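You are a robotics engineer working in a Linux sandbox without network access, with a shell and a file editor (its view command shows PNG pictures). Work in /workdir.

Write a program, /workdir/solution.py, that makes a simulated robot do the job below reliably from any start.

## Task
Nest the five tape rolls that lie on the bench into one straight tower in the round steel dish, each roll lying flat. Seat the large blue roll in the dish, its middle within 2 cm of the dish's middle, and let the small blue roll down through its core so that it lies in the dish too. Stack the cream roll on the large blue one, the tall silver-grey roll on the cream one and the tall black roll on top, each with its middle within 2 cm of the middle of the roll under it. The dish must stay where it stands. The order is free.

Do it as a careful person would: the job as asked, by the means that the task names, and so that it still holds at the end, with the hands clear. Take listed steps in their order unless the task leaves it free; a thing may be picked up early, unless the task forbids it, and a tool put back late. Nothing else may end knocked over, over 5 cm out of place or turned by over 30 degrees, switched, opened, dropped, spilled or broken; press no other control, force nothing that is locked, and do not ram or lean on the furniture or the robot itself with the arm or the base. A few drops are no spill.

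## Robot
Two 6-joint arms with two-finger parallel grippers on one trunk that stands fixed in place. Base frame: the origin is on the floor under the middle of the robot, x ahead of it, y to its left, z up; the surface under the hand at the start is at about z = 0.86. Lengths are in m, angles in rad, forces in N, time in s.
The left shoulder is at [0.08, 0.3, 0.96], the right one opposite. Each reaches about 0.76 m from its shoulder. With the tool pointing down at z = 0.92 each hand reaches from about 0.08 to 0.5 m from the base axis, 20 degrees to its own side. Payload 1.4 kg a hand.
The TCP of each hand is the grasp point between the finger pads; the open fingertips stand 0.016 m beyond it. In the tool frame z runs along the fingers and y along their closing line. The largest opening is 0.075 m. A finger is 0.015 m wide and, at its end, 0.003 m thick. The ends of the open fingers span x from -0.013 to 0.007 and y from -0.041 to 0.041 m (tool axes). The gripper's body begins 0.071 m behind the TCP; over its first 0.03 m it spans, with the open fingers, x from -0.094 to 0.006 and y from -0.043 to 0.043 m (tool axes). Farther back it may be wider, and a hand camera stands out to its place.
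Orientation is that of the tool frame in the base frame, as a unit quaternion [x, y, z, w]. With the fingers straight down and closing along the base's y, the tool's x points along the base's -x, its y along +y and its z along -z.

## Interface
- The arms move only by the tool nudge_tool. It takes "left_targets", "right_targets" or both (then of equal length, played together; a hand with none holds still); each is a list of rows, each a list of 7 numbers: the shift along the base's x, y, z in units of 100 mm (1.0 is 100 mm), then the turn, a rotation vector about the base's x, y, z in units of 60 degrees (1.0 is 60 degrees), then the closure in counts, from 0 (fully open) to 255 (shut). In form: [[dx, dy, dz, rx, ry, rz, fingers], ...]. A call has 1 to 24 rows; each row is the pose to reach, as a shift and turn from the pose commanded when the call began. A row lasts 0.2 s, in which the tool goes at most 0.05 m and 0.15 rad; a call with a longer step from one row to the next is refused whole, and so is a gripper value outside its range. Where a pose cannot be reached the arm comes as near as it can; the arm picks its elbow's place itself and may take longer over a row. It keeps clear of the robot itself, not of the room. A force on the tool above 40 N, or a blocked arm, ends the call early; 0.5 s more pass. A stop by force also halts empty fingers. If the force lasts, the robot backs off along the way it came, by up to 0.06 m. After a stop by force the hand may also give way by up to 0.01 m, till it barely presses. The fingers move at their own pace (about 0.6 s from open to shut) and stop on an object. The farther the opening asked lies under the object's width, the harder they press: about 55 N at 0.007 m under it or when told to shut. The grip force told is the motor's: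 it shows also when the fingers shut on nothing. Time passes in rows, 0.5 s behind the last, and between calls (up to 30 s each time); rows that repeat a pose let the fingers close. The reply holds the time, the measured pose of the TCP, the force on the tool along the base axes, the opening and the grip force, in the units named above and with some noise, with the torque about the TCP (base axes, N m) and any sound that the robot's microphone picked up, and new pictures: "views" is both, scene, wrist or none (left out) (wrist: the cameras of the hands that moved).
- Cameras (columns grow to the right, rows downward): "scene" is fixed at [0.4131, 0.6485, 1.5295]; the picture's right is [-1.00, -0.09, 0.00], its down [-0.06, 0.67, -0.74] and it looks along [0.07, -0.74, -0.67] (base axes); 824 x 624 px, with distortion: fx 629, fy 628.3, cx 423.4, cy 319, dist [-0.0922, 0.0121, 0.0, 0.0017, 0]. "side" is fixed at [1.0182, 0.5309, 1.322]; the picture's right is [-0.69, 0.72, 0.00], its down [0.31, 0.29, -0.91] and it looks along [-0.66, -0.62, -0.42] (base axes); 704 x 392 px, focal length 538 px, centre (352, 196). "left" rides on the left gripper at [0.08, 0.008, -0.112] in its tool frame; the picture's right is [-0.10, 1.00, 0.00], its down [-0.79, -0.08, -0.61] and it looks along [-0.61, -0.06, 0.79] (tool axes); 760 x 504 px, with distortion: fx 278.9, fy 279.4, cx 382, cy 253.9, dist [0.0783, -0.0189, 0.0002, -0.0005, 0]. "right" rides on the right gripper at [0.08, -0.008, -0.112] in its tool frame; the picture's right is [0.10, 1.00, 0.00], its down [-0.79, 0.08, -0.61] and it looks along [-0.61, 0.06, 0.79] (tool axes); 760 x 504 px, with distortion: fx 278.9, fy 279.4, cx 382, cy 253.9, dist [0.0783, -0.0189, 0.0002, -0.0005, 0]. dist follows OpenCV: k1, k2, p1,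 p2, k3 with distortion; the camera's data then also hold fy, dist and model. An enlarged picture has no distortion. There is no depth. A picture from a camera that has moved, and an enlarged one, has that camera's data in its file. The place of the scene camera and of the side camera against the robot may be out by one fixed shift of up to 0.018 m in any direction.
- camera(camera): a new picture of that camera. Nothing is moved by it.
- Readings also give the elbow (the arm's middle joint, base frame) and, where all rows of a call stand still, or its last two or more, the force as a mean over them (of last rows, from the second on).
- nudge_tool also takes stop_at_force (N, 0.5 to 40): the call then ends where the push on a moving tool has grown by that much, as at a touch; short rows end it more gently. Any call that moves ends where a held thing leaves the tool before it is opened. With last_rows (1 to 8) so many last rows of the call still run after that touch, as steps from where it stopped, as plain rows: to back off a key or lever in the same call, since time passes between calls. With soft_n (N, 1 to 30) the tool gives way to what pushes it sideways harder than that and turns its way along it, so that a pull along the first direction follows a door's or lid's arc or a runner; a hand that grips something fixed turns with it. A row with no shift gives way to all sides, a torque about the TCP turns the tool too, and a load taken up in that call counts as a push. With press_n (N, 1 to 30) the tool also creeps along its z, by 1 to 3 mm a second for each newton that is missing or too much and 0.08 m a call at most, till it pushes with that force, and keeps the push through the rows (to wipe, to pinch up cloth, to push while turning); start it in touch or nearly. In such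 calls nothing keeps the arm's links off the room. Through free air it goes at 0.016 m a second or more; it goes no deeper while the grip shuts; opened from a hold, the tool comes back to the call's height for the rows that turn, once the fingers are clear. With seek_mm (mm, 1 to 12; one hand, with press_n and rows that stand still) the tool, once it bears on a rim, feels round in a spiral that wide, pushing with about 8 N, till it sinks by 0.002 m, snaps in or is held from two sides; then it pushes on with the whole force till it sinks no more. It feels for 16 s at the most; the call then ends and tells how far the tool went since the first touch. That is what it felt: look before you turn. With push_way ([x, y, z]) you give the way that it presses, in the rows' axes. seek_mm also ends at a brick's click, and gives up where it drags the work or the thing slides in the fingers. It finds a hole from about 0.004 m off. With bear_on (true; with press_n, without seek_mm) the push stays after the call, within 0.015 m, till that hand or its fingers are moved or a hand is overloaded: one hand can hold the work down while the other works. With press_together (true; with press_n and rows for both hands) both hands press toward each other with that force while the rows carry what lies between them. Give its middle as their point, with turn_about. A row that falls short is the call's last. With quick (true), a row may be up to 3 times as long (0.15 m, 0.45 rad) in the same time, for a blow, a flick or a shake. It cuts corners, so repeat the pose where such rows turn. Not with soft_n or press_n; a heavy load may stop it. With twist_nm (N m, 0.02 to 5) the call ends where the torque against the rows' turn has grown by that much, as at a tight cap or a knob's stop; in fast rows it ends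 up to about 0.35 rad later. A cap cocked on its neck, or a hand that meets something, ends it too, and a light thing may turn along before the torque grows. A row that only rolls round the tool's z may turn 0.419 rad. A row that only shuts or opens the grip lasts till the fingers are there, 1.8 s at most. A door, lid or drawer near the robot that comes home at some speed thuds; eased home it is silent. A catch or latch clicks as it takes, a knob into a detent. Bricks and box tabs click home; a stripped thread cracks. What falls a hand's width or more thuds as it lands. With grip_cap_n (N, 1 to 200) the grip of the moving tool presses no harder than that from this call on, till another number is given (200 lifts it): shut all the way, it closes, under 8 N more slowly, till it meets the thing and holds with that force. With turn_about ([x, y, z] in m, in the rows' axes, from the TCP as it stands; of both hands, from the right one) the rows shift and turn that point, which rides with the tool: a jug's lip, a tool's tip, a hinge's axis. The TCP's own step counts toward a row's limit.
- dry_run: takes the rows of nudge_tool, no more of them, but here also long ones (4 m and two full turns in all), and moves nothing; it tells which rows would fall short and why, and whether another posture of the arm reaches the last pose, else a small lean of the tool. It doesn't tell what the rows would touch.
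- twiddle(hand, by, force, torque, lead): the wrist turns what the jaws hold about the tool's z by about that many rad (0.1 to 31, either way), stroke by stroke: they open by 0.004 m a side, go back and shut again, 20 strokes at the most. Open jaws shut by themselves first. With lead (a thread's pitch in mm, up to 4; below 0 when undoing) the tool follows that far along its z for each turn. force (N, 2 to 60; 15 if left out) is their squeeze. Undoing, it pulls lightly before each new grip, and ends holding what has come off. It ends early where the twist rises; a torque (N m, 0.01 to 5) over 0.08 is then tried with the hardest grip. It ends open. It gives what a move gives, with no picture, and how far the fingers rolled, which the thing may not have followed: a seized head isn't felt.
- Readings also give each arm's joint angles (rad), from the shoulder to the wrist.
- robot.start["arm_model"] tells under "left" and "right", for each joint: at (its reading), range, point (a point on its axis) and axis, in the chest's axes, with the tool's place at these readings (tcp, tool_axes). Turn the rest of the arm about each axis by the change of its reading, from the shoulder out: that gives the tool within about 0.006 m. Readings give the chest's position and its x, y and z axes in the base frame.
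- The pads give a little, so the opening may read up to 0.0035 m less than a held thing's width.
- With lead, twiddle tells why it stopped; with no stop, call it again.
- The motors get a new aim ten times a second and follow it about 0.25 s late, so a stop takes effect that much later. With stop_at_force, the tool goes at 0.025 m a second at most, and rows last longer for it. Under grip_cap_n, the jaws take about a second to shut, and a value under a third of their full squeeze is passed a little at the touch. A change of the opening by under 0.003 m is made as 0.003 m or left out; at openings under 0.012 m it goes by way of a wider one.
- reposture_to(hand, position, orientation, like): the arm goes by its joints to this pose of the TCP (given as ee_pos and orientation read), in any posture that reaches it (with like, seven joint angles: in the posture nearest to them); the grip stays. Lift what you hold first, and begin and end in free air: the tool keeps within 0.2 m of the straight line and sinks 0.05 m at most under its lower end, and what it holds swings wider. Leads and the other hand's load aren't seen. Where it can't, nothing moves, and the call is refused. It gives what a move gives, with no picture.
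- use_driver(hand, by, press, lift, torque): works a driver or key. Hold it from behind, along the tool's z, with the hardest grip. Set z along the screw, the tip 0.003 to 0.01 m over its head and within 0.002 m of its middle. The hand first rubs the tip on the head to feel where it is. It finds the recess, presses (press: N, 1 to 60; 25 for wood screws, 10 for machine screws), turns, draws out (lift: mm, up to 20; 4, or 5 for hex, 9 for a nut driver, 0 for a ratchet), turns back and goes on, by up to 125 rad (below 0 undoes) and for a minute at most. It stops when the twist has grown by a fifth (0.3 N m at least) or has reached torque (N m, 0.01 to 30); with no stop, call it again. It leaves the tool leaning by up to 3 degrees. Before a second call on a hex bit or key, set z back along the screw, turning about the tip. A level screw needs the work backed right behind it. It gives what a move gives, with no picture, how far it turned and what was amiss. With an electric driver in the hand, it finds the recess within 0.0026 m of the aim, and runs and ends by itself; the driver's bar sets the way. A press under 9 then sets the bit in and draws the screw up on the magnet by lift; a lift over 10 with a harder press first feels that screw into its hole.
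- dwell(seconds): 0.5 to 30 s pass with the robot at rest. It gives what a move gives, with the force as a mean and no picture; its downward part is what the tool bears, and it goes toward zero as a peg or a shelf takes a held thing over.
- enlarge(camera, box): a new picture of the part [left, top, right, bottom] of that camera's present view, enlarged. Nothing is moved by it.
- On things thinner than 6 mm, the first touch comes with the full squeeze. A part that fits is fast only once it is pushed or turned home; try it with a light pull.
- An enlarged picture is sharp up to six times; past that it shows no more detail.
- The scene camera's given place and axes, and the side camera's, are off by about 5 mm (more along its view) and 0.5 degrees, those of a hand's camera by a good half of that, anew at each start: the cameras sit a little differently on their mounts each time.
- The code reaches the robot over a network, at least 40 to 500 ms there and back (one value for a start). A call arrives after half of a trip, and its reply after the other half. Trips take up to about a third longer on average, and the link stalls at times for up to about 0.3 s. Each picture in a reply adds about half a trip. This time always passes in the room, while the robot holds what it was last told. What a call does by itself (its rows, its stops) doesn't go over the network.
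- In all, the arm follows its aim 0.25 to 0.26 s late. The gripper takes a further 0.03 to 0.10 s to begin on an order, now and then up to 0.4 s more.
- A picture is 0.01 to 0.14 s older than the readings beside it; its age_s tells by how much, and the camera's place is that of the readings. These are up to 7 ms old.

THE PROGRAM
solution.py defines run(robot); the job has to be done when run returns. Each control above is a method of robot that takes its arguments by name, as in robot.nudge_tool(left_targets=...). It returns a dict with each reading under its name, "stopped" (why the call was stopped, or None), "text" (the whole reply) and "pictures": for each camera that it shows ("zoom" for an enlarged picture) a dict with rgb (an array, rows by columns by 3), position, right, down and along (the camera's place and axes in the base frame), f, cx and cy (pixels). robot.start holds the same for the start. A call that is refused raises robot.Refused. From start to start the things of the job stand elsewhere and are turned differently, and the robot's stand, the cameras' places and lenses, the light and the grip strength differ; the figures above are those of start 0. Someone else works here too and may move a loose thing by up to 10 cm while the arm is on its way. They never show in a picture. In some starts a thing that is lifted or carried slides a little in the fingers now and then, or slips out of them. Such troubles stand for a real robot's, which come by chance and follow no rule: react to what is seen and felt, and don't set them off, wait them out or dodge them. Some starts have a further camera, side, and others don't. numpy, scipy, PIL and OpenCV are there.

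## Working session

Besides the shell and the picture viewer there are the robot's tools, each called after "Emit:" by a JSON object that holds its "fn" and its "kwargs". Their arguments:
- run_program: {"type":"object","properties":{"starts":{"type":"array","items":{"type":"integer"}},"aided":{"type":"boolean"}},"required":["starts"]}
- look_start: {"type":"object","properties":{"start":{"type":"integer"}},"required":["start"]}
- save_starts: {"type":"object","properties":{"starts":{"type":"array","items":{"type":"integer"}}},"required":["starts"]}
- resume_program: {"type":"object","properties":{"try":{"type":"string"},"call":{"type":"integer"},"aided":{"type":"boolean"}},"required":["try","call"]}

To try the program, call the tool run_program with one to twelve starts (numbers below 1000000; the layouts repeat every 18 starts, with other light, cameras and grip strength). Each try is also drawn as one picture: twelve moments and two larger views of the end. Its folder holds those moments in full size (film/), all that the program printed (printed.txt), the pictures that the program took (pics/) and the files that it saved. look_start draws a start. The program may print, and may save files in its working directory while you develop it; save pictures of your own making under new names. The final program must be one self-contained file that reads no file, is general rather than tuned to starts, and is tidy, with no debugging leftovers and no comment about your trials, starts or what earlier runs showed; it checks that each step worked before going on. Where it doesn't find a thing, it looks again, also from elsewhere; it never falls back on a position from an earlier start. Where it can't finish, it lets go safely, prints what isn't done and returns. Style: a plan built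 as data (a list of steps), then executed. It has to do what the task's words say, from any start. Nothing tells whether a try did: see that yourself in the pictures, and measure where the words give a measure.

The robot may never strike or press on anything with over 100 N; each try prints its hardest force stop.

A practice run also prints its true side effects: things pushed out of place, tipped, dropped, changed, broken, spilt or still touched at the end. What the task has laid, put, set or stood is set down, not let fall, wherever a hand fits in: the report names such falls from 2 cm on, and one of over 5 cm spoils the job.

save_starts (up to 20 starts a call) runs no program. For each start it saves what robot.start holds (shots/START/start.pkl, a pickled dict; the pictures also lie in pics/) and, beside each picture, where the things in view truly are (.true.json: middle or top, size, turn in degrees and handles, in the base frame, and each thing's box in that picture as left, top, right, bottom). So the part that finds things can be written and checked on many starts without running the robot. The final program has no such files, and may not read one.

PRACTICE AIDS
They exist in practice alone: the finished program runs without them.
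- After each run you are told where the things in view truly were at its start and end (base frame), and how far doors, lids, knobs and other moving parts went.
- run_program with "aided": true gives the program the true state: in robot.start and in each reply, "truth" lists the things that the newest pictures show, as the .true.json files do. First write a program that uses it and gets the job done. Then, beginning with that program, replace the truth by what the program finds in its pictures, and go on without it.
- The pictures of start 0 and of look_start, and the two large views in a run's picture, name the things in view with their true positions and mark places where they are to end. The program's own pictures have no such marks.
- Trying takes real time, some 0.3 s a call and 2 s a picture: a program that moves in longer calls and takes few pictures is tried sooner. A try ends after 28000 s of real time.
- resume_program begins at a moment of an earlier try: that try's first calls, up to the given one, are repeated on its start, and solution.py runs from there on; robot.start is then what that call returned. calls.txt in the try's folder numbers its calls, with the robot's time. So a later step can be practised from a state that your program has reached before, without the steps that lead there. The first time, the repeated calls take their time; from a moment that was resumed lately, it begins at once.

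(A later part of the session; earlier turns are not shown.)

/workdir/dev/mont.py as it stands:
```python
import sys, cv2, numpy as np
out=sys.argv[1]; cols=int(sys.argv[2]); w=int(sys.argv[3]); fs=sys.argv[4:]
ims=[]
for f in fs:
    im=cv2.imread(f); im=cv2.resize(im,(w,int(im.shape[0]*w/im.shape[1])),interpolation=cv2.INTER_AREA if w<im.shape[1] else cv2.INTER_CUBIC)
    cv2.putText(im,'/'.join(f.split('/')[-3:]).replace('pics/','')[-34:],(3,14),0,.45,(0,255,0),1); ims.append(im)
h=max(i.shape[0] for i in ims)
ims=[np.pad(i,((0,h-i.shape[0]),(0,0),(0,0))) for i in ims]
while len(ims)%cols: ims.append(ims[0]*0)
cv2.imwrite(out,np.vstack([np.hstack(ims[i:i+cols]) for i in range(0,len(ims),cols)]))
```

```bash
cd /workdir; cat dev/p3_job.py
```

```text
# --------------------------------------------------------------------- the map

def lying_at(shape, point):
    """The place of a thing that lies flat on the bench under a point."""
    return Place(np.r_[point[:2], BENCH_Z + shape.foot + shape.height], UP)


def seat(step, base):
    """Where a step's roll belongs, its base being at that place."""
    return Place(base.top + (step.roll.height - step.inside * step.base.height) * UP, UP)


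def covering(shape, place, places):
    """The rolls that lie over a thing, the highest first."""
    above = [roll for roll, other in places.items() if roll not in (DISH, shape)
             and across(other.top - place.top) < shape.radius + roll.radius - 0.02 and other.top[2] > place.top[2] + 0.01]
    return sorted(above, key=lambda roll: -places[roll].top[2])


def headroom(points, places):
    """How far the points have to rise to pass over the bench and the things on it."""
    need = BENCH_Z + 0.03 - points[:, 2].min()
    for shape, place in places.items():
        over = across(points - place.top) < shape.radius + 0.03
        if over.any():
            need = max(need, place.rims(shape)[:, 2].max() + 0.022 - points[over, 2].min())
    return need


def sight(view, shape, expected, places, spread, lean):
    """Search a view for a thing, allowing for what the other things hide of it."""
    rolls = {roll: place for roll, place in places.items() if roll not in (DISH, shape)}
    if shape is DISH:
        sunk = any(across(place.top - expected.top) < 0.04 and place.top[2] < expected.top[2] for place in rolls.values())
    else:
        sunk = DISH in places and across(places[DISH].top - expected.top) < 0.04 and expected.top[2] < places[DISH].top[2] + 0.008
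    farthest = across(expected.top - view.origin) + 0.04
    view = view.without([place.rims(roll) for roll, place in rolls.items()
                         if place.top[2] > expected.top[2] + 0.008 and across(place.top - view.origin) < farthest])
    return locate(view, replace(shape, sunk=sunk), expected, spread, lean)


class Survey:
    """A search for all the things, in one view after another."""

    def __init__(self, robot):
        self.robot = robot
        self.last = {}          # where each thing was last known to be
        self.found = {}
        self.too_high = {}      # by how much a fixed camera's given place is too high

    @property
    def missing(self):
        return [shape for shape in THINGS if shape not in self.found]

    def begin(self, places):
        self.last.update(places)
        self.found = {}

    def search_fixed(self, camera):
        view = View(self.robot.camera(camera=camera)["pictures"][camera])
        view.origin = view.origin - self.too_high.get(camera, self.too_high.get("scene", 0)) * UP
        if not self.last:
            misses = [(place.top - lying_at(shape, place.top).top)[2] for shape, place in assign(view, THINGS, {}).items()]
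            self.too_high[camera] = np.median(misses or [0])
            view.origin = view.origin - self.too_high[camera] * UP
        self.search(view, camera)

    def search(self, view, camera=None):
        """Look for what is missing, the dish first and then the rolls from the highest down."""
        on_bench = assign(view, self.missing, self.found)
        self.find_dish(view, camera, on_bench.get(DISH))
        rolls = [shape for shape in self.missing if shape is not DISH]
        for roll in sorted(rolls, key=lambda roll: -self.last[roll].top[2] if roll in self.last else 0):
            if roll in self.contents() and covering(roll, self.last[roll], self.found):
                self.found[roll] = self.last[roll]
                continue
            for guess in self.guesses(view, roll, on_bench.get(roll)):
                fit = sight(self.closer(view, camera, guess), roll, guess, self.found, 0.02, 0.08)
                if fit.sure and fit.merit > 2 and not self.taken(roll, fit.place):
                    self.found[roll] = self.settled(view, roll, fit.place)
                    break

    def contents(self):
        """The dish and what was last in it."""
        dish = self.last.get(DISH)
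        return {shape: place for shape, place in self.last.items() if dish and across(place.top - dish.top) < 0.03}

    def find_dish(self, view, camera, on_bench):
        """Find the dish, and take its contents along if it has moved; or set the view right by it."""
        last = self.last.get(DISH)
        for guess in filter(None, (last, on_bench)):
            guess = lying_at(DISH, guess.top)
            contents = {shape: place.shifted(guess.top - last.top) for shape, place in self.contents().items()}
            fit = sight(self.closer(view, camera, guess), DISH, guess, contents, 0.02, 0.005 if camera else 0.08)
            if fit.sure:
                seen = Place(view.at_height(fit.place.top, guess.top[2]), UP)
                dish = self.found.setdefault(DISH, last if last and across(seen.top - last.top) < 0.006 else seen)
                view.origin = view.origin + (dish.top - seen.top) * (camera != "scene")
                self.last.update({shape: place.shifted(dish.top - last.top) for shape, place in self.contents().items()})
                return

    def guesses(self, view, roll, on_bench):
        """Where a roll may be: where it last was, flat on the bench, or leaning on something near by."""
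        last = self.last.get(roll)
        yield from filter(None, (last, on_bench))
        for near in filter(None, (last, self.found.get(DISH)) if last else ()):
            middle = lying_at(roll, near.top).shifted(0.04 * UP)
            yield locate(view, roll, middle, np.array([0.12, 0.12, 0.05]), 0.6).place

    def closer(self, view, camera, place):
        """An enlargement of a fixed camera's view around a place."""
        if camera is None:
            return view
        half = view.size / 7
        middle = np.clip(view.project(place.top), half, view.size - half)
        reply = self.robot.enlarge(camera=camera, box=[int(v) for v in np.r_[middle - half, middle + half]])
        zoomed = View(reply["pictures"]["zoom"], 2, view.bench)
        zoomed.origin = view.origin
        return zoomed

    def taken(self, roll, place):
        """Whether a roll of about that size has been found there already."""
        return any(abs(other.radius - roll.radius) < 0.01 and np.linalg.norm(there.top - place.top) < 0.015
                   for other, there in self.found.items())

    def settled(self, view, roll, place):
        """A level roll is at the height of the bench, or where it last was, if the sighting agrees with that."""
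        for known in filter(None, (lying_at(roll, place.top), self.last.get(roll))):
            if max(place.tilt, known.tilt) < 0.07 and abs((place.top - known.top)[2]) < 0.009:
                top = view.at_height(place.top, known.top[2])
                return known if roll in self.contents() and across(top - known.top) < 0.01 else Place(top, UP)
        return place


# --------------------------------------------------------------------- the job

PITCHES = np.radians(np.arange(20, 66, 5))
TURNS = np.radians(np.arange(-45, 46, 15))
SETBACKS = 12


class Job:
    """The map of the things, and the moves that work through the plan."""

    def __init__(self, robot):
        self.robot = robot
        self.arms = [Arm(robot, "left"), Arm(robot, "right")]
        self.places = {}    # where each thing lies; a carried roll isn't in it
        self.search = Survey(robot)
        self.spots = []     # where a roll has lain on the bench, so that nothing strange does

    def seated(self, step):
        if step.roll not in self.places or step.base not in self.places:
            return False
        place = self.places[step.roll]
        miss = place.top - seat(step, self.places[step.base]).top
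        return across(miss) < (0.018 if step.inside else 0.014) and abs(miss[2]) < 0.007 and place.tilt < 0.08

    # ------------------------------------------------------------------ looking

    def survey(self):
        """Map all things afresh: by the fixed cameras, and what they miss by the hand cameras."""
        self.search.begin(self.places)
        for camera in ("scene", "side"):
            if self.search.missing and camera in self.robot.start["pictures"]:
                self.search.search_fixed(camera)
        for arm in self.arms:
            for heading in np.array([0.2, -0.3, -0.8]) * np.sign(arm.base[1]):
                if self.search.missing:
                    position = arm.base + [0.28 * np.cos(heading), 0.28 * np.sin(heading), BENCH_Z + 0.2]
                    self.search.search(self.travel(arm, Pose(position, pointing(heading, 0.45)), look=True))
            self.park(arm)
        self.places = dict(self.search.found)

    def sight_lying(self, arm, view, shape, spread, lean):
        """Where the hand camera shows a thing of the map, or None.  A level one also shows how the tool leans."""
        known = self.places[shape]
        fit = sight(view, shape, known, {**self.places, arm.roll: arm.load} if arm.roll else self.places, spread, lean)
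        if not fit.sure:
            return None
        return arm.level_by(view, fit.place) if known.tilt < 0.01 else fit.place

    def sight_roll(self, arm, view, roll, spread, lean):
        """Find a roll of the map afresh."""
        place = self.sight_lying(arm, view, roll, spread, lean)
        if place is None:
            raise Trouble(f"the {roll.name} isn't where it was")
        self.places[roll] = place

    def sight_base(self, arm, view, base, spread, lean):
        """Set the arm's readings right by a part of the tower; tells whether it was seen."""
        place = self.sight_lying(arm, view, base, spread, lean)
        if place:
            arm.bias = arm.bias + place.top - self.places[base].top
        return place is not None

    def sight_load(self, arm, view):
        """Find the carried roll afresh, as it may have moved in the fingers."""
        fit = sight(view, arm.roll, arm.load, self.places, 0.005, 0.06)
        if fit.edges < 0.78:
            slid = sight(view, arm.roll, arm.load, self.places, 0.02, 0.4)
            if slid.merit > max(1.3 * fit.merit, 2.5):
                fit = slid
        if fit.sure:
            arm.hold = arm.pose.to_tool(fit.place)

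    def take_bearings(self, arm):
        """Learn how an arm's readings stand to the map, from a look at the top of the tower."""
        shape = (covering(DISH, self.places[DISH], self.places) + [DISH])[0]
        top = self.places[shape].top
        back = 0.09 * unit((arm.base - top) * [1, 1, 0])
        view = self.travel(arm, Pose(top + back + 0.06 * UP, pointing(arm.heading(top), 0.45)), look=True)
        arm.oriented = self.sight_base(arm, view, shape, 0.035, 0.1)
        if not arm.oriented:
            raise Trouble(f"the {shape.name} isn't where it was")

    # ----------------------------------------------------------------- planning

    def approach(self, arm, roll, hold, place):
        """The best way to have a hold on a roll at a place: its merit, and the heading (None if there is no way)."""
        hand, options = hand_points(roll.wall + 0.01), [(-1.0, None)]
        others = {shape: other for shape, other in self.places.items() if shape is not roll}
        for turn in TURNS:
            heading = arm.heading(place.top) + turn
            pose = pose_for(hold, place, heading)
            reach = min(arm.spare_reach(pose.shifted(shift)) for shift in (0, 0.015 * UP, 0.035 * slantwise(pose)))
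            if reach > 0.002:
                room = clearances(pose.points(hand), others)
                if room.min() > -0.008:
                    options.append((0.5 * min(reach, 0.028) + np.minimum(room - 0.012, 0).sum() - 0.004 * turn ** 2, heading))
        return max(options, key=lambda option: option[0])

    def choose_hold(self, roll, goal, arms):
        """The arm, and the hold on a roll, that serve best both where it lies and at its goal; or None."""
        options = []
        for arm, pitch, side in product(arms, PITCHES, (-1, 1)):
            hold = wall_pinch(roll, pitch, side)
            merit = sum(self.approach(arm, roll, hold, place)[0] for place in (self.places[roll], goal))
            options.append((merit - 0.012 * abs(pitch - 0.5), arm, hold))
        merit, arm, hold = max(options, key=lambda option: option[0])
        return (arm, hold) if merit > -0.5 else None

    def free_spots(self, roll):
        """Places on the bench where a roll can be put down."""
        spots = [lying_at(roll, point) for shape, point in self.spots if shape.radius > roll.radius - 0.003]
        return [spot for spot in spots if all(across(spot.top - place.top) > roll.radius + shape.radius + 0.003
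                                              for shape, place in self.places.items())]

    # ------------------------------------------------------------------- moving

    def travel(self, arm, goal, look=False):
        """Go to a pose, no higher over the things on the way than it takes to clear them."""
        start, body = arm.pose, arm.body()
        count = 2 + int(across(goal.position - start.position) / 0.02)
        poses = [start.towards(goal, share) for share in np.linspace(0, 1, count)]
        heights = np.array([pose.position[2] + headroom(pose.points(body), self.places) for pose in poses])
        heights[[0, -1]] = np.maximum(heights[[0, -1]], [start.position[2], goal.position[2]])
        heights = (heights - 0.02 * np.abs(np.subtract.outer(range(count), range(count)))).max(1)
        heights = np.minimum(np.maximum.accumulate(heights), np.maximum.accumulate(heights[::-1])[::-1])
        path = [arm.within_reach(pose.shifted((z - pose.position[2]) * UP)) for pose, z in zip(poses, heights)]
        for _ in range(2):
            if arm.pose.position[2] < heights[0] - 0.008:
                arm.follow(path[:1], pace=0.015)
        return arm.follow(path[1:] + [arm.within_reach(goal)], look=look)

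    def park(self, arm):
        rest = Pose(arm.base + [0.19, 0, BENCH_Z + 0.11], pointing(0, 0.2))
        if across(rest.position - arm.pose.position) > 0.04:
            self.travel(arm, rest)

    def pick(self, arm, roll, hold):
        """Close in on a roll by sight, pinch its wall and lift it."""
        heading = self.approach(arm, roll, hold, self.places[roll])[1]
        arm.set_gap(roll.wall + 0.02)
        pose = pose_for(hold, self.places[roll], heading)
        self.sight_roll(arm, self.travel(arm, pose.shifted(0.065 * slantwise(pose)), look=True), roll, 0.03, 0.08)
        for height, slack in ((roll.pinch + 0.016, 0.005), (0.0, 0.003)):
            for _ in range(4):
                view = arm.move(pose_for(hold, self.places[roll], heading).shifted(height * UP))
                self.sight_roll(arm, view, roll, 0.008, 0.04)
                miss = pose_for(hold, self.places[roll], heading).position + height * UP - arm.pose.position
                if across(miss) < slack and abs(miss[2]) < slack + 0.2 * height:
                    break
        if np.abs(miss).max() > 0.007:
            raise Trouble(f"the fingers don't get round the wall of the {roll.name}")
        arm.set_gap(0)
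        if abs(arm.gap - roll.wall) > 0.006:
            raise Trouble(f"the fingers missed the wall of the {roll.name}")
        place = self.places.pop(roll)
        if place.tilt < 0.01 and place.top[2] < BENCH_Z + roll.height + 0.01:
            self.spots.append((roll, place.top))
        arm.roll, arm.hold = roll, arm.pose.to_tool(place)
        self.sight_load(arm, arm.move(arm.pose.shifted(0.04 * UP)))

    def let_down(self, arm, goal, heading, base=None, entry=0.0):
        """Lower the roll to a goal by short moves, each aimed by sight; tells whether it got there.

        From the height entry on it is inside its base, so it has to be well lined up before.
        """
        pressed = 0.0
        for _ in range(24):
            miss, before = arm.load.top - goal.top, arm.pose.position[2]
            height, lined_up = miss[2], across(miss) < (0.0025 if entry else 0.005)
            if height < 0.002 or (height < 0.005 and pressed > 0.008):
                return across(miss) < 0.009
            if pressed > 0.028:
                break
            drop = min(0.013, height + 0.002) if lined_up or height < entry else max(height - entry - 0.022, 0)
            view = arm.move(pose_for(arm.hold, goal.shifted((height - drop) * UP), heading), pace=0.008)
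            pressed = max(pressed + drop - (before - arm.pose.position[2]), 0)
            self.sight_load(arm, view)
            if base and arm.load.top[2] > goal.top[2] + entry + 0.005:
                self.sight_base(arm, view, base, 0.005, 0.03)
        return False

    def release(self, arm, play):
        """Open the fingers by some play, draw them out of the roll and see how it lies."""
        roll = arm.roll
        self.places[roll], arm.roll = Place(arm.load.top, UP), None
        arm.set_gap(arm.gap + play)
        out = arm.pose.shifted((roll.pinch + 0.03) * UP)
        arm.follow([arm.within_reach(out)], pace=0.008)
        fit = sight(arm.move(out.shifted(0.02 * slantwise(out))), roll, self.places[roll], self.places, 0.012, 0.15)
        if not fit.sure:
            raise Trouble(f"the {roll.name} isn't where it was put")
        self.places[roll] = fit.place if fit.place.tilt > 0.07 else Place(fit.place.top, UP)

    def put(self, arm, step):
        """Carry the roll over its base, let it down onto its seat and let go."""
        roll, entry, goal = step.roll, step.base.height * step.inside, seat(step, self.places[step.base])
        for _ in range(3):
            heading = self.approach(arm, roll, arm.hold, goal)[1]
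            if heading is None:
                raise Trouble(f"the {roll.name} can't be seated as it is held")
            finger_room = 0.0025 * step.inside * np.sign(arm.hold.top[1]) * pointing(heading, 0).apply([0, 1, 0])
            view = self.travel(arm, pose_for(arm.hold, goal.shifted((entry + 0.035) * UP), heading), look=True)
            self.sight_load(arm, view)
            if not self.sight_base(arm, view, step.base, 0.025, 0.06):
                raise Trouble(f"the {step.base.name} isn't where it was")
            if self.let_down(arm, goal.shifted(finger_room), heading, step.base, entry):
                self.release(arm, 0.007 if step.inside else 0.014)
                if not self.seated(step):
                    raise Trouble(f"the {roll.name} doesn't sit right")
                self.places[roll] = Place(np.r_[self.places[roll].top[:2], goal.top[2]], UP)
                return
        raise Trouble(f"the {roll.name} doesn't go down onto its seat")

    def put_down(self, arm, spots):
        """Set the carried roll down on the bench, at the best of some spots."""
        options = [(*self.approach(arm, arm.roll, arm.hold, spot), spot) for spot in spots]
        _, heading, spot = max(options, key=lambda option: option[0] - 0.01 * across(option[2].top - arm.load.top))
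        heading = arm.heading(spot.top) if heading is None else heading
        self.sight_load(arm, self.travel(arm, pose_for(arm.hold, spot.shifted(0.035 * UP), heading), look=True))
        self.let_down(arm, spot.shifted(-0.004 * UP), heading)
        self.release(arm, 0.014)

    # ------------------------------------------------------------ the whole job

    def take(self, roll, goal):
        """Pick a roll up in a way that suits its goal; returns the arm, or None if there is no such way."""
        choice = self.choose_hold(roll, goal, self.arms)
        if choice is None:
            return None
        arm, hold = choice
        for other in self.arms:
            if other is not arm:
                self.park(other)
        if not arm.oriented:
            self.take_bearings(arm)
            return self.take(roll, goal)
        self.pick(arm, roll, hold)
        return arm

    def set_aside(self, roll):
        """Move a roll to a free spot on the bench, as near to the dish as may be."""
        for spot in sorted(self.free_spots(roll), key=lambda spot: across(spot.top - self.places[DISH].top)):
            arm = self.take(roll, spot)
            if arm:
                return self.put_down(arm, [spot])
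        raise Trouble(f"no hand can take the {roll.name} anywhere")

    def advance(self, step):
        """Do a step, or first move a roll that is in its way."""
        for shape in (step.roll, step.base):
            if shape not in self.places:
                raise Trouble(f"the {shape.name} is nowhere to be seen")
        others = {shape: place for shape, place in self.places.items() if shape is not step.roll}
        in_the_way = covering(step.roll, self.places[step.roll], others) + covering(step.base, self.places[step.base], others)
        arm = None if in_the_way else self.take(step.roll, seat(step, self.places[step.base]))
        if arm:
            self.put(arm, step)
        else:
            self.set_aside((in_the_way + [step.roll])[0])

    def clear_hands(self):
        """Put down or let go of whatever is held, and draw both hands back."""
        for arm in self.arms:
            if arm.roll and arm.pinching:
                self.put_down(arm, self.free_spots(arm.roll) or [lying_at(arm.roll, arm.load.top)])
            if arm.roll:
                self.places[arm.roll], arm.roll = arm.load, None
            if arm.closure == 255:
                arm.set_gap(arm.gap + 0.012)
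            if arm.pose.position[2] < BENCH_Z + 0.07:
                arm.follow([arm.within_reach(arm.pose.shifted(0.08 * UP))])
            self.park(arm)

    def execute(self, plan):
        """Work through the plan, with a fresh survey after each setback and at the end; returns what is left."""
        for _ in range(SETBACKS):
            try:
                self.clear_hands()
                self.survey()
                if all(map(self.seated, plan)):
                    return []
                for _ in range(3 * len(plan)):
                    step = next((step for step in plan if not self.seated(step)), None)
                    if step is None:
                        break
                    self.advance(step)
            except (Trouble, self.robot.Refused) as trouble:
                print(f"Setback: {trouble}.")
        with suppress(Trouble, self.robot.Refused):
            self.clear_hands()
        return [step for step in plan if not self.seated(step)]


def run(robot):
    left = Job(robot).execute(PLAN)
    for step in left:
        print(f"Not done: the {step.roll.name} isn't seated {'in' if step.inside else 'on'} the {step.base.name}.")
    if not left:
        print("The tower stands in the dish.")
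```

Emit:
{"fn": "run_program", "kwargs": {"starts": [0,1], "aided": true}}

```text
start 0: the program ran to its end; ended at 298 s after 114 calls; force stops 0; side effects: none; picture: runs/007_start0/film.png
truly, at the start (base frame, m): masking tape middle [0.469, -0.22, 0.872], turned -84.0 degrees; screw dish middle [0.529, 0.066, 0.881], turned -74.0 degrees; insulating tape middle [0.649, -0.248, 0.869], turned -144.0 degrees; masking tape middle [0.466, 0.264, 0.872], turned -89.0 degrees; duct tape middle [0.61, 0.28, 0.884], turned -90.0 degrees; duct tape middle [0.542, -0.375, 0.884], turned -81.0 degrees; 3 x 10 mm flange screw middle [0.735, -0.173, 0.863], turned 41.0 degrees; push rivet middle [0.724, -0.144, 0.863], turned -37.0 degrees; wire basket middle [0.535, 0.59, 0.897], turned -90.0 degrees; drip tray middle [0.535, 0.59, 0.868], turned -90.0 degrees; 3 x 6 mm countersunk screw middle [0.698, -0.073, 0.862], turned 124.0 degrees; 3 x 8 mm tapping screw middle [0.706, -0.075, 0.862], turned -160.0 degrees; 3 x 6 mm tapping screw middle [0.703, -0.066, 0.862], turned -22.0 degrees; 3.5 x 10 mm tapping screw middle [0.717, -0.079, 0.862], turned 167.0 degrees; universal joint middle [0.756, -0.141, 0.867], turned 86.0 degrees; 3 x 8 mm tapping screw middle [0.702, -0.048, 0.862], turned 169.0 degrees
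truly, at the end (base frame, m): masking tape middle [0.529, 0.068, 0.886], turned -87.0 degrees; screw dish middle [0.529, 0.066, 0.881], turned -74.0 degrees; insulating tape middle [0.524, 0.073, 0.883], turned -118.0 degrees; masking tape middle [0.53, 0.068, 0.911], turned -96.0 degrees; duct tape middle [0.53, 0.066, 0.948], turned -116.0 degrees; duct tape middle [0.53, 0.066, 0.996], turned -45.0 degrees
truly, parts that move: joint cross turns from -40 (shut) to 40 (open) degrees: -30.9 at the start, -30.9 to -30.9 on the way, -30.9 at the end; joint yoke turns from -40 (shut) to 40 (open) degrees: 2.2 at the start, 2.2 to 2.2 on the way, 2.2 at the end; outer nylon roller turns from 0 (shut) to 360 (open) degrees: 0 at the start, 0 to 0 on the way, 0 at the end; bath start key slides from 0 (shut) to 2 (open) mm: -0 at the start, -0 to -0 on the way, -0 at the end; bath lid turns from 0 (shut) to 100 (open) degrees: -0 at the start, -0 to -0 on the way, -0 at the end; bath timer turns from -45 (shut) to 45 (open) degrees: 0 at the start, 0 to 0 on the way, 0 at the end; input selector turns from -55 (shut) to 55 (open) degrees: -55 at the start, -55 to -55 on the way, -55 at the end; volume knob turns from -135 (shut) to 135 (open) degrees: -135 at the start, -135 to -135 on the way, -135 at the end
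Setback: the right arm was stopped: stopped in row 5 (right hand): the held thing left the tool; the commanded pose is now the measured one.
The tower stands in the dish.

start 1: the program ran to its end; ended at 819 s after 362 calls; force stops 0; side effects: none; picture: runs/007_start1/film.png
truly, at the start (base frame, m): masking tape middle [0.477, -0.072, 0.872], turned -84.0 degrees; screw dish middle [0.518, 0.163, 0.881], turned -17.0 degrees; insulating tape middle [0.618, -0.034, 0.869], turned -98.0 degrees; masking tape middle [0.475, 0.326, 0.872], turned -4.0 degrees; duct tape middle [0.61, 0.38, 0.884], turned -90.0 degrees; duct tape middle [0.517, -0.343, 0.884], turned 82.0 degrees; drive pulley middle [0.7, 0.235, 0.867], turned -90.0 degrees; felt oil applicator middle [0.48, -0.61, 0.886], turned -90.0 degrees; brass gear middle [0.73, 0.29, 0.866], turned -90.0 degrees; sponge middle [0.71, 0.43, 0.876]; stripped tape transport middle [0.715, 0.15, 0.868], turned -87.0 degrees; input selector middle [0.725, -0.47, 0.891], turned to -55.0 degrees (shut -55.0, open 55.0); nylon pinion middle [0.76, 0.225, 0.866], turned -90.0 degrees; flat screwdriver middle [0.675, -0.58, 0.875], turned -87.0 degrees; 3 x 6 mm tapping screw middle [0.708, 0.064, 0.862], turned -98.0 degrees; 3 x 8 mm tapping screw middle [0.702, 0.052, 0.862], turned 169.0 degrees
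truly, at the end (base frame, m): masking tape middle [0.516, 0.17, 0.886], turned -75.0 degrees; screw dish middle [0.516, 0.168, 0.881], turned -20.0 degrees; insulating tape middle [0.515, 0.177, 0.883], turned -102.0 degrees; masking tape middle [0.514, 0.17, 0.911], turned -10.0 degrees; duct tape middle [0.515, 0.17, 0.948], turned -100.0 degrees; duct tape middle [0.518, -0.354, 0.884], turned 78.0 degrees; felt oil applicator middle [0.48, -0.61, 0.886], turned -90.0 degrees
truly, parts that move: input selector turns from -55 (shut) to 55 (open) degrees: -55 at the start, -55 to -55 on the way, -55 at the end; volume knob turns from -135 (shut) to 135 (open) degrees: -135 at the start, -135 to -135 on the way, -135 at the end; bath start key slides from 0 (shut) to 2 (open) mm: -0 at the start, -0 to -0 on the way, -0 at the end; test key slides from 0 (shut) to 2 (open) mm: -0 at the start, -0 to -0 on the way, -0 at the end; amplifier power switch turns from -22 (shut) to 22 (open) degrees: -22 at the start, -22 to -22 on the way, -22 at the end
Setback: the fingers don't get round the wall of the large blue roll.
Setback: the right arm was stopped: stopped in row 4 (right hand): the held thing left the tool; the commanded pose is now the measured one.
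Setback: the small blue roll isn't where it was put.
Setback: the large blue roll isn't where it was.
Setback: the fingers don't get round the wall of the large blue roll.
Setback: the large blue roll doesn't go down onto its seat.
Setback: the silver-grey roll doesn't sit right.
Setback: the fingers missed the wall of the black roll.
Setback: the black roll can't be seated as it is held.
Setback: the black roll can't be seated as it is held.
Setback: the black roll can't be seated as it is held.
Setback: the black roll can't be seated as it is held.
Not done: the black roll isn't seated on the silver-grey roll.
```

```bash
cd /workdir; cat dev/ctx.sh; dev/ctx.sh runs/007_start1 12 190 | head -150
```

```text
#!/bin/bash
# show the lines before each TROUBLE
grep -B${2:-6} -E "TROUBLE|Traceback" runs/$1/log.txt | cut -c1-${3:-170}grep: runs/runs/007_start1/log.txt: No such file or directory
```

View /workdir/runs/007_start1/film.png

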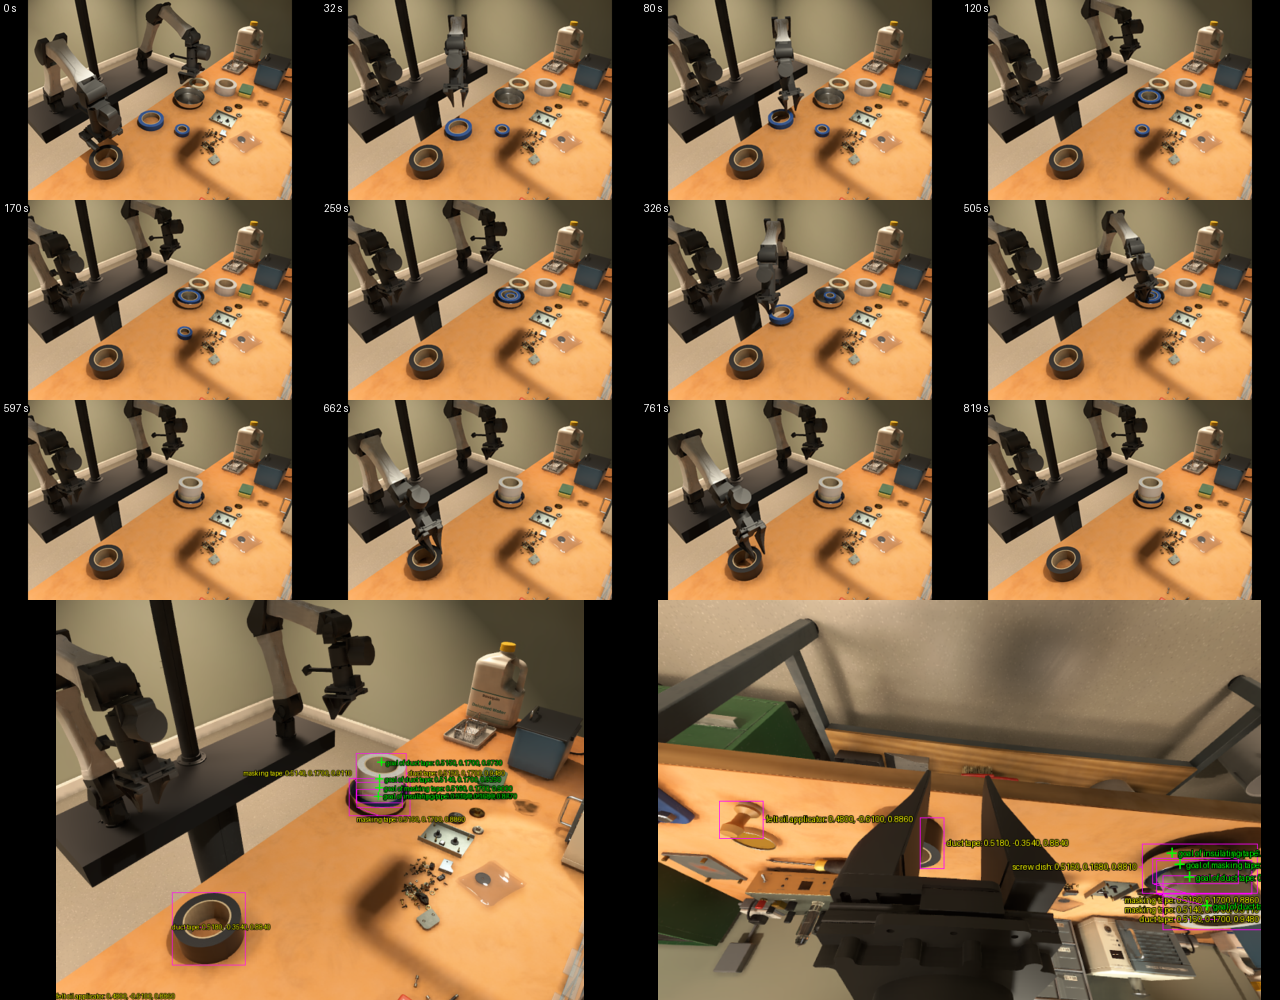

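```bash
cd /workdir; dev/ctx.sh 007_start1 11 175 | head -100
```

```text
17   fit#11 large e0.91 c1.0 m5.9 OK d [0 2 -0] ax [-0.1  0. ] err [18 -9 9] T[474 -147 884] t0
18   move l 4 ask [1 0 10] got [2 -2 12] z917 F2 gap 38.0/126  
18   fit#12 large e0.93 c1.0 m7.0 OK d [1 0 0] ax [ 0.  -0.2] err [19 -9 9] T[474 -147 884] t0
19   move l 6 ask [7 -6 -34] got [7 -7 -18] z899 F4 gap 38.0/126  
19   fit#13 large e0.92 c1.0 m6.2 OK d [1 -0 -1] ax [-0. -0.] err [19 -8 8] T[476 -148 884] t0
20   move l 5 ask [0 3 -17] got [6 -5 -1] z898 F6 gap 38.0/126  
20   fit#14 large e0.91 c1.0 m6.2 OK d [6 -4 -1] ax [-0.1 -0.2] err [20 -8 8] T[481 -153 884] t0
21   move l 5 ask [-3 8 -16] got [0 0 -0] z898 F11 gap 38.0/126  
21   fit#15 large e0.90 c1.0 m6.0 OK d [0 -0 -0] ax [ 0.1 -0. ] err [20 -8 7] T[481 -153 884] t0
22   move l 5 ask [-4 8 -16] got [-3 4 -9] z889 F11 gap 38.0/126  
22   fit#16 large e0.90 c1.0 m6.1 OK d [-3 5 -10] ax [ 0.9 -1.2] err [17 -3 -3] T[481 -153 884] t0
22 TROUBLE the fingers don't get round the wall of the large blue roll
--
60   move r 5 ask [4 -2 -15] got [5 -1 -16] z919 F6 gap 34.2/140  
60   fit#46 small e0.86 c1.0 m5.5 OK d [1 1 -1] ax [ 0.3 -0.2] err [12 -20 -2] T[618 -34 878] t0
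61   move r 6 ask [0 0 -27] got [1 0 -24] z896 F2 gap 34.2/140  
61   fit#47 small e0.77 c1.0 m3.2 OK d [-0 0 0] ax [-0.6 -0.5] err [12 -20 -1] T[618 -34 878] t0
62   move r 4 ask [-1 1 -3] got [-0 -0 -5] z890 F3 gap 34.2/140  
62   fit#48 small e0.81 c1.0 m2.4 OK d [-1 0 0] ax [0.1 0.1] err [11 -20 -1] T[618 -34 878] t0
63   move r 5 ask [0 0 0] got [0 0 0] z890 F2 gap 17.7/255  
64   move r 7 ask [0 0 40] got [-3 -2 16] z907 F3 gap 17.7/255  
64   fit#49 small e0.81 c1.0 m2.0 OK d [2 -5 1] ax [-0.1  0.3] err [10 -20 1] T[617 -40 894] t2 hold [-3 18 2] [47.8  0.5]
64 PUT right small
65   move r 4 ask [0 0 15] got [1 1 16] z923 F0 gap 0.0/255 stopped in row 4 (right hand): the held thing left the tool; the commanded pose is now the measured one stopped in 
65 TROUBLE the right arm was stopped: stopped in row 4 (right hand): the held thing left the tool; the commanded pose is now the measured one
--
94   fit#75 small* e0.79 c1.0 m3.1 OK d [3 -19 4] ax [-5.   0.6] err [6 -27 2] T[523 162 894] t2 hold [5 -37 -9] [47.2  4.3]
95   move r 6 ask [-5 18 -4] got [-2 14 6] z918 F9 gap 16.5/255  
95   fit#76 small* e0.81 c1.0 m3.1 OK d [-3 4 -3] ax [-0.4 -0.3] err [2 -21 -2] T[523 173 900] t3 hold [7 -33 -5] [47.5  3.6]
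96   move r 4 ask [-0 0 -7] got [-1 1 -4] z914 F3 gap 16.5/255  
96   fit#77 small* e0.78 c1.0 m3.0 OK d [-0 -2 -8] ax [2.7 2.9] err [2 -22 -11] T[522 174 896] t4
96   fit#78 small* e0.79 c1.0 m3.3 OK d [11 2 -10] ax [0.4 5.4] err [13 -19 -13] T[522 174 896] t4 hold [13 -34 -1] [51.5  2.8]
96 RELEASE right 0.007
97   move r 5 ask [0 0 0] got [1 -1 0] z914 F9 gap 23.5/175  
98   move r 9 ask [-1 -1 42] got [-0 -0 43] z957 F7 gap 23.5/175  
99   move r 5 ask [-6 -8 18] got [-7 -7 4] z961 F3 gap 23.5/175  
99   fit#79 small* e0.00 c0.0 m-0.0 NO d [0 0 0] ax [0. 0.] err [4 -19 -8] T[520 171 892] t0
99 TROUBLE the small blue roll isn't where it was put
--
107    -> left pitch 30 hold [-3 -46 3]
107 PICK left large 
108   move l 5 ask [0 0 0] got [-1 1 -1] z968 F1 gap 38.3/126  
109   move l 19 ask [268 -94 -16] got [264 -90 -15] z953 F5 gap 38.3/126  
109   fit#85 large* e0.96 c1.0 m7.1 OK d [-6 3 3] ax [ 0.6 -0.4] err [3 -11 2] T[514 168 898] t0
110   move l 6 ask [11 -5 -29] got [16 -7 -22] z930 F2 gap 38.3/126  
110   fit#86 large* e0.93 c1.0 m6.4 OK d [1 1 -0] ax [ 0.1 -0. ] err [4 -10 2] T[514 168 898] t0
111   move l 7 ask [-3 3 -39] got [7 2 -24] z906 F6 gap 38.3/126  
111   fit#87 large* e0.92 c1.0 m5.8 OK d [-4 8 2] ax [3.1 3.5] err [6 -8 0] T[509 174 902] t5
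112   move l 5 ask [-13 10 -16] got [2 8 -5] z901 F6 gap 38.3/126  
112   fit#88 large* e0.55 c0.8 m1.0 NO d [8 4 -3] ax [1.4 3. ] err [13 -10 -11] T[510 181 908] t15
112 TROUBLE the large blue roll isn't where it was
--
122   fit#94 large* e0.87 c1.0 m5.8 OK d [5 7 12] ax [ 0.2 -9.2] err [7 1 13] T[513 172 898] t0
123   move l 7 ask [19 1 -31] got [20 1 -29] z928 F2 gap 38.3/126  
123   fit#95 large* e0.84 c1.0 m5.0 OK d [2 2 3] ax [ 0.4 -0.4] err [10 -6 7] T[513 172 898] t0
124   move l 6 ask [1 2 -32] got [2 1 -23] z906 F7 gap 38.3/126  
124   fit#96 large* e0.84 c1.0 m4.6 OK d [-1 1 -1] ax [ 0.5 -0. ] err [9 -5 6] T[513 172 898] t0
125   move l 4 ask [-1 3 -10] got [0 1 -1] z905 F11 gap 38.3/126  
125   fit#97 large* e0.84 c1.0 m4.6 OK d [0 2 -0] ax [-0.  0.] err [10 -3 6] T[513 172 898] t0
126   move l 4 ask [-1 3 -9] got [-0 0 -1] z904 F11 gap 38.3/126  
126   fit#98 large* e0.84 c1.0 m4.5 OK d [-0 0 -1] ax [0.1 0.1] err [10 -3 6] T[513 172 898] t0
127   move l 4 ask [-1 3 -9] got [0 0 0] z904 F12 gap 38.3/126  
127   fit#99 large* e0.84 c1.0 m4.6 OK d [0 0 -0] ax [ 0.1 -0.1] err [10 -3 5] T[513 172 898] t0
127 TROUBLE the fingers don't get round the wall of the large blue roll
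--
184   fit#152 large e0.90 c0.9 m5.2 OK d [-0 -0 0] ax [-0.8  0.2] err [8 -15 0] T[515 167 942] t1 hold [-6 -45 -0] [29.3  0.3]
184   fit#153 dish* e0.90 c1.0 m1.9 OK d [-0 -1 -0] ax [-0.3 -0.1] err [7 -15 -0] T[516 168 902] t0
185   move l 5 ask [-0 -1 -13] got [-1 -1 -8] z921 F1 gap 16.8/255  
185   fit#154 large e0.87 c0.9 m4.9 OK d [0 -0 0] ax [-0.6  0.3] err [8 -15 0] T[515 167 934] t1 hold [-6 -45 0] [29.2  0.2]
185   fit#155 dish* e0.92 c1.0 m1.9 OK d [0 -1 0] ax [ 0.1 -0. ] err [8 -16 0] T[516 168 902] t0
186   move l 5 ask [0 -2 -13] got [1 -1 -12] z909 F2 gap 16.8/255  
186   fit#156 large e0.83 c0.9 m4.5 OK d [0 0 -0] ax [-0.8  0.4] err [8 -15 1] T[516 167 920] t1 hold [-6 -45 0] [29.   0.2]
187   move l 5 ask [-1 -1 -13] got [1 -0 -2] z906 F5 gap 16.8/255  
187   fit#157 large e0.81 c0.9 m4.2 OK d [-0 0 0] ax [-0.8  0.2] err [7 -15 1] T[518 167 918] t1 hold [-6 -45 -0] [28.9  0.2]
188   move l 5 ask [-2 -1 -13] got [0 -0 -0] z906 F10 gap 16.8/255  
188   fit#158 large e0.80 c0.9 m4.1 OK d [0 -0 -0] ax [-0.9  0.1] err [7 -15 0] T[518 167 918] t1 hold [-6 -45 -0] [28.8  0.1]
188 TROUBLE the large blue roll doesn't go down onto its seat
--
257   fit#219 cream e0.82 c1.0 m1.2 OK d [4 -1 21] ax [ 0.6 -0.5] err [12 -16 21] T[516 171 924] t0
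257 LET_DOWN left  -0.3018 cream 0.0
258   move l 5 ask [3 -2 -8] got [3 -0 -3] z982 F5 gap 20.9/255  
258   fit#220 silve e0.84 c0.7 m4.4 OK d [1 0 -0] ax [-0.2 -0.2] err [5 -15 -24] T[519 172 998] t1 hold [-8 48 -4] [34.7 -0.5]
259   move l 4 ask [-0 -2 -5] got [0 -1 -4] z978 F6 gap 20.9/255  
259   fit#221 silve e0.83 c0.7 m4.3 OK d [-0 -0 0] ax [-0.2  0.1] err [4 -15 -24] T[519 171 994] t1 hold [-8 48 -4] [34.7 -0.3]
259 RELEASE left 0.014
260   move l 5 ask [0 0 0] got [4 -1 4] z982 F3 gap 34.8/136  
261   move l 10 ask [0 0 53] got [2 -1 67] z1048 F6 gap 34.8/136  
262   move l 4 ask [-7 2 6] got [-7 3 6] z1054 F3 gap 34.8/136  
262   fit#222 silve e0.92 c1.0 m6.6 OK d [-1 -1 -21] ax [-1.  -0.4] err [8 -15 -23] T[515 170 972] t0
262 TROUBLE the silver-grey roll doesn't sit right
--
267 PICK right black 
268   move r 5 ask [0 0 0] got [1 -1 4] z996 F1 gap 39.7/121  
269   move r 18 ask [245 -95 -20] got [245 -94 -18] z978 F1 gap 39.7/121  
269   fit#226 black e0.93 c1.0 m6.7 OK d [-2 -12 -8] ax [1.6 0.6] err [-2 -20 -8] T[517 -343 908] t0
270   move r 7 ask [25 -15 -30] got [21 -14 -35] z943 F4 gap 39.7/121  
270   fit#227 black e0.85 c1.0 m3.4 OK d [-0 -1 0] ax [-0.3  0.1] err [-1 -21 -7] T[517 -343 908] t0
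271   move r 6 ask [4 -2 -34] got [9 -2 -26] z917 F2 gap 39.7/121  
271   fit#228 black e0.90 c1.0 m3.2 OK d [0 -1 -0] ax [0.4 0.2] err [-2 -21 -7] T[518 -344 908] t0
272   move r 4 ask [-5 -2 -8] got [-4 -3 -9] z908 F2 gap 39.7/121  
```

```bash
cd /workdir; head -42 runs/007_start1/log.txt | cut -c1-200; python3 dev/mont.py /tmp/m.png 3 600 runs/007_start1/fits/0{11,12,13,14,15,16}.jpg
```

```text
0 CLEAR_HANDS
1   move l 6 ask [0 0 80] got [-0 -0 75] z966 F2 gap 75.1/0  
2   move l 12 ask [-144 -0 4] got [-139 -0 11] z977 F3 gap 75.1/0  
3   move r 6 ask [0 0 80] got [-0 -1 75] z959 F2 gap 75.1/0  
4   move r 12 ask [-149 1 11] got [-146 3 17] z976 F3 gap 75.1/0  
4 SURVEY
6   fit#1 dish e0.83 c1.0 m2.6 OK d [0 -1 -4] ax [0. 0.] err [3 -5 -4] T[518 163 902] t0
7   fit#2 large e0.97 c1.0 m8.2 OK d [3 -3 4] ax [0.1 0.2] err [3 -9 1] T[477 -72 884] t0
8   fit#3 small e0.96 c1.0 m7.9 OK d [3 -5 6] ax [0.4 0.1] err [3 -8 -1] T[618 -34 878] t0
9   fit#4 cream e0.87 c1.0 m6.3 OK d [-0 1 -0] ax [-0.   0.1] err [7 -9 -0] T[475 326 884] t0
10   fit#5 silve e0.95 c1.0 m7.8 OK d [1 -2 1] ax [0.  0.3] err [7 -9 -2] T[610 380 908] t0
11   fit#6 black e0.95 c1.0 m8.7 OK d [1 -1 2] ax [0.1 0.4] err [1 -9 2] T[517 -343 908] t0
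11    -> {'dish': '[524 154 902]', 'large': '[480 -80 885]', 'small': '[622 -43 879]', 'cream': '[483 316 885]', 'silve': '[618 368 908]', 'black': '[517 -351 908]'}
11 CHOOSE_HOLD large  
11    -> left pitch 30 hold [-3 -46 3]
11 TAKE_BEARINGS left
12   move l 15 ask [183 -120 -15] got [176 -116 -16] z961 F5 gap 75.1/0  
12   fit#7 dish e0.86 c1.0 m2.8 OK d [-6 14 -18] ax [ 3.3 -3.4] err [-1 5 -18] T[518 163 902] t0
12    -> bias [-2 10 -11] twist [ 2.1 -4.2 -1. ]
12 CHOOSE_HOLD large  
12    -> left pitch 30 hold [-3 46 3]
12 PICK left large 
13   move l 5 ask [0 0 0] got [2 -1 0] z961 F1 gap 38.0/126  
14   move l 18 ask [-3 -264 -23] got [-1 -264 -18] z943 F7 gap 38.0/126  
14   fit#8 large e0.68 c1.0 m3.2 OK d [-2 -61 12] ax [3.6 0.4] err [4 6 12] T[474 -147 884] t0
15   move l 8 ask [-19 -41 -23] got [-18 -41 -22] z921 F5 gap 38.0/126  
15   fit#9 large e0.94 c1.0 m7.1 OK d [7 -11 -10] ax [-1.9 -0.7] err [15 -5 4] T[474 -147 884] t0
16   move l 5 ask [2 -8 -13] got [-1 -8 -13] z908 F1 gap 38.0/126  
16   fit#10 large e0.93 c1.0 m6.0 OK d [5 -6 9] ax [-0.9  0.9] err [18 -11 11] T[474 -147 884] t0
17   move l 4 ask [5 -3 8] got [5 -3 -3] z905 F2 gap 38.0/126  
17   fit#11 large e0.91 c1.0 m5.9 OK d [0 2 -0] ax [-0.1  0. ] err [18 -9 9] T[474 -147 884] t0
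18   move l 4 ask [1 0 10] got [2 -2 12] z917 F2 gap 38.0/126  
18   fit#12 large e0.93 c1.0 m7.0 OK d [1 0 0] ax [ 0.  -0.2] err [19 -9 9] T[474 -147 884] t0
19   move l 6 ask [7 -6 -34] got [7 -7 -18] z899 F4 gap 38.0/126  
19   fit#13 large e0.92 c1.0 m6.2 OK d [1 -0 -1] ax [-0. -0.] err [19 -8 8] T[476 -148 884] t0
20   move l 5 ask [0 3 -17] got [6 -5 -1] z898 F6 gap 38.0/126  
20   fit#14 large e0.91 c1.0 m6.2 OK d [6 -4 -1] ax [-0.1 -0.2] err [20 -8 8] T[481 -153 884] t0
21   move l 5 ask [-3 8 -16] got [0 0 -0] z898 F11 gap 38.0/126  
21   fit#15 large e0.90 c1.0 m6.0 OK d [0 -0 -0] ax [ 0.1 -0. ] err [20 -8 7] T[481 -153 884] t0
22   move l 5 ask [-4 8 -16] got [-3 4 -9] z889 F11 gap 38.0/126  
22   fit#16 large e0.90 c1.0 m6.1 OK d [-3 5 -10] ax [ 0.9 -1.2] err [17 -3 -3] T[481 -153 884] t0
22 TROUBLE the fingers don't get round the wall of the large blue roll
```

View /tmp/m.png

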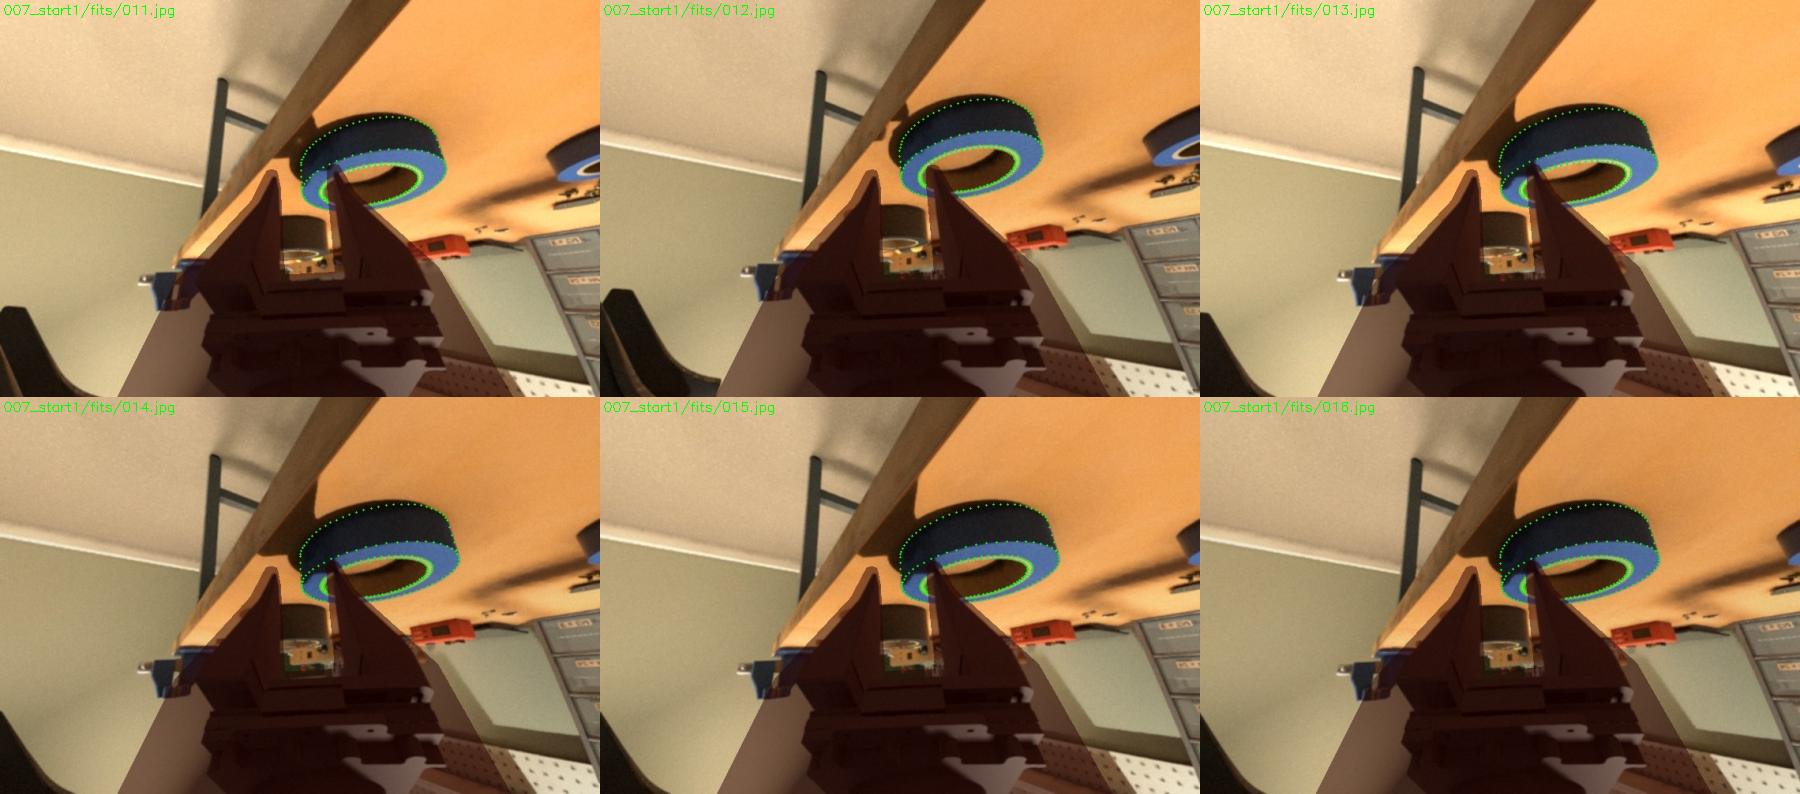

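```bash
cd /workdir; ls runs/007_start1/pics | head -40 | tr '\n' ' '; sed -n 15,24p runs/007_start1/calls.txt | cut -c1-150
```

```text
000_left.json 000_left.png 000_right.json 000_right.png 000_scene.json 000_scene.png 000_side.json 000_side.png 007_scene.json 007_scene.png 008_zoom.json 008_zoom.png 010_zoom.json 010_zoom.png 011_zoom.json 011_zoom.png 012_zoom.json 012_zoom.png 013_zoom.json 013_zoom.png 014_zoom.json 014_zoom.png 015_left.json 015_left.png 018_left.json 018_left.png 020_left.json 020_left.png 021_left.json 021_left.png 023_left.json 023_left.png 024_left.json 024_left.png 025_left.json 025_left.png 027_left.json 027_left.png 028_left.json 028_left.png 15 34.6 s nudge_tool
16 36.8 s nudge_tool
17 38.8 s nudge_tool
18 40.6 s nudge_tool
19 43.0 s nudge_tool
20 45.1 s nudge_tool
21 47.3 s nudge_tool
22 49.5 s nudge_tool
23 51.8 s nudge_tool
24 57.3 s nudge_tool
```

```bash
cd /workdir; ls runs/007_start1/pics | grep png | sed -n 13,28p | tr '\n' ' '; python3 - <<'E'
import cv2, numpy as np, glob
fs=sorted(glob.glob('runs/007_start1/pics/*_left.png'))[5:11]
print(fs)
ims=[cv2.resize(cv2.imread(f)[110:290,320:600],None,fx=2.2,fy=2.2,interpolation=cv2.INTER_CUBIC) for f in fs]
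ims=[(255*(i/255.)**0.6).astype(np.uint8) for i in ims]
cv2.imwrite('/tmp/m.png',np.vstack([np.hstack(ims[:3]),np.hstack(ims[3:])]))
E
```

```text
018_left.png 020_left.png 021_left.png 023_left.png 024_left.png 025_left.png 027_left.png 028_left.png 029_left.png 035_scene.png 036_zoom.png 037_zoom.png 038_zoom.png 039_zoom.png 041_zoom.png 042_zoom.png ['runs/007_start1/pics/023_left.png', 'runs/007_start1/pics/024_left.png', 'runs/007_start1/pics/025_left.png', 'runs/007_start1/pics/027_left.png', 'runs/007_start1/pics/028_left.png', 'runs/007_start1/pics/029_left.png']
```

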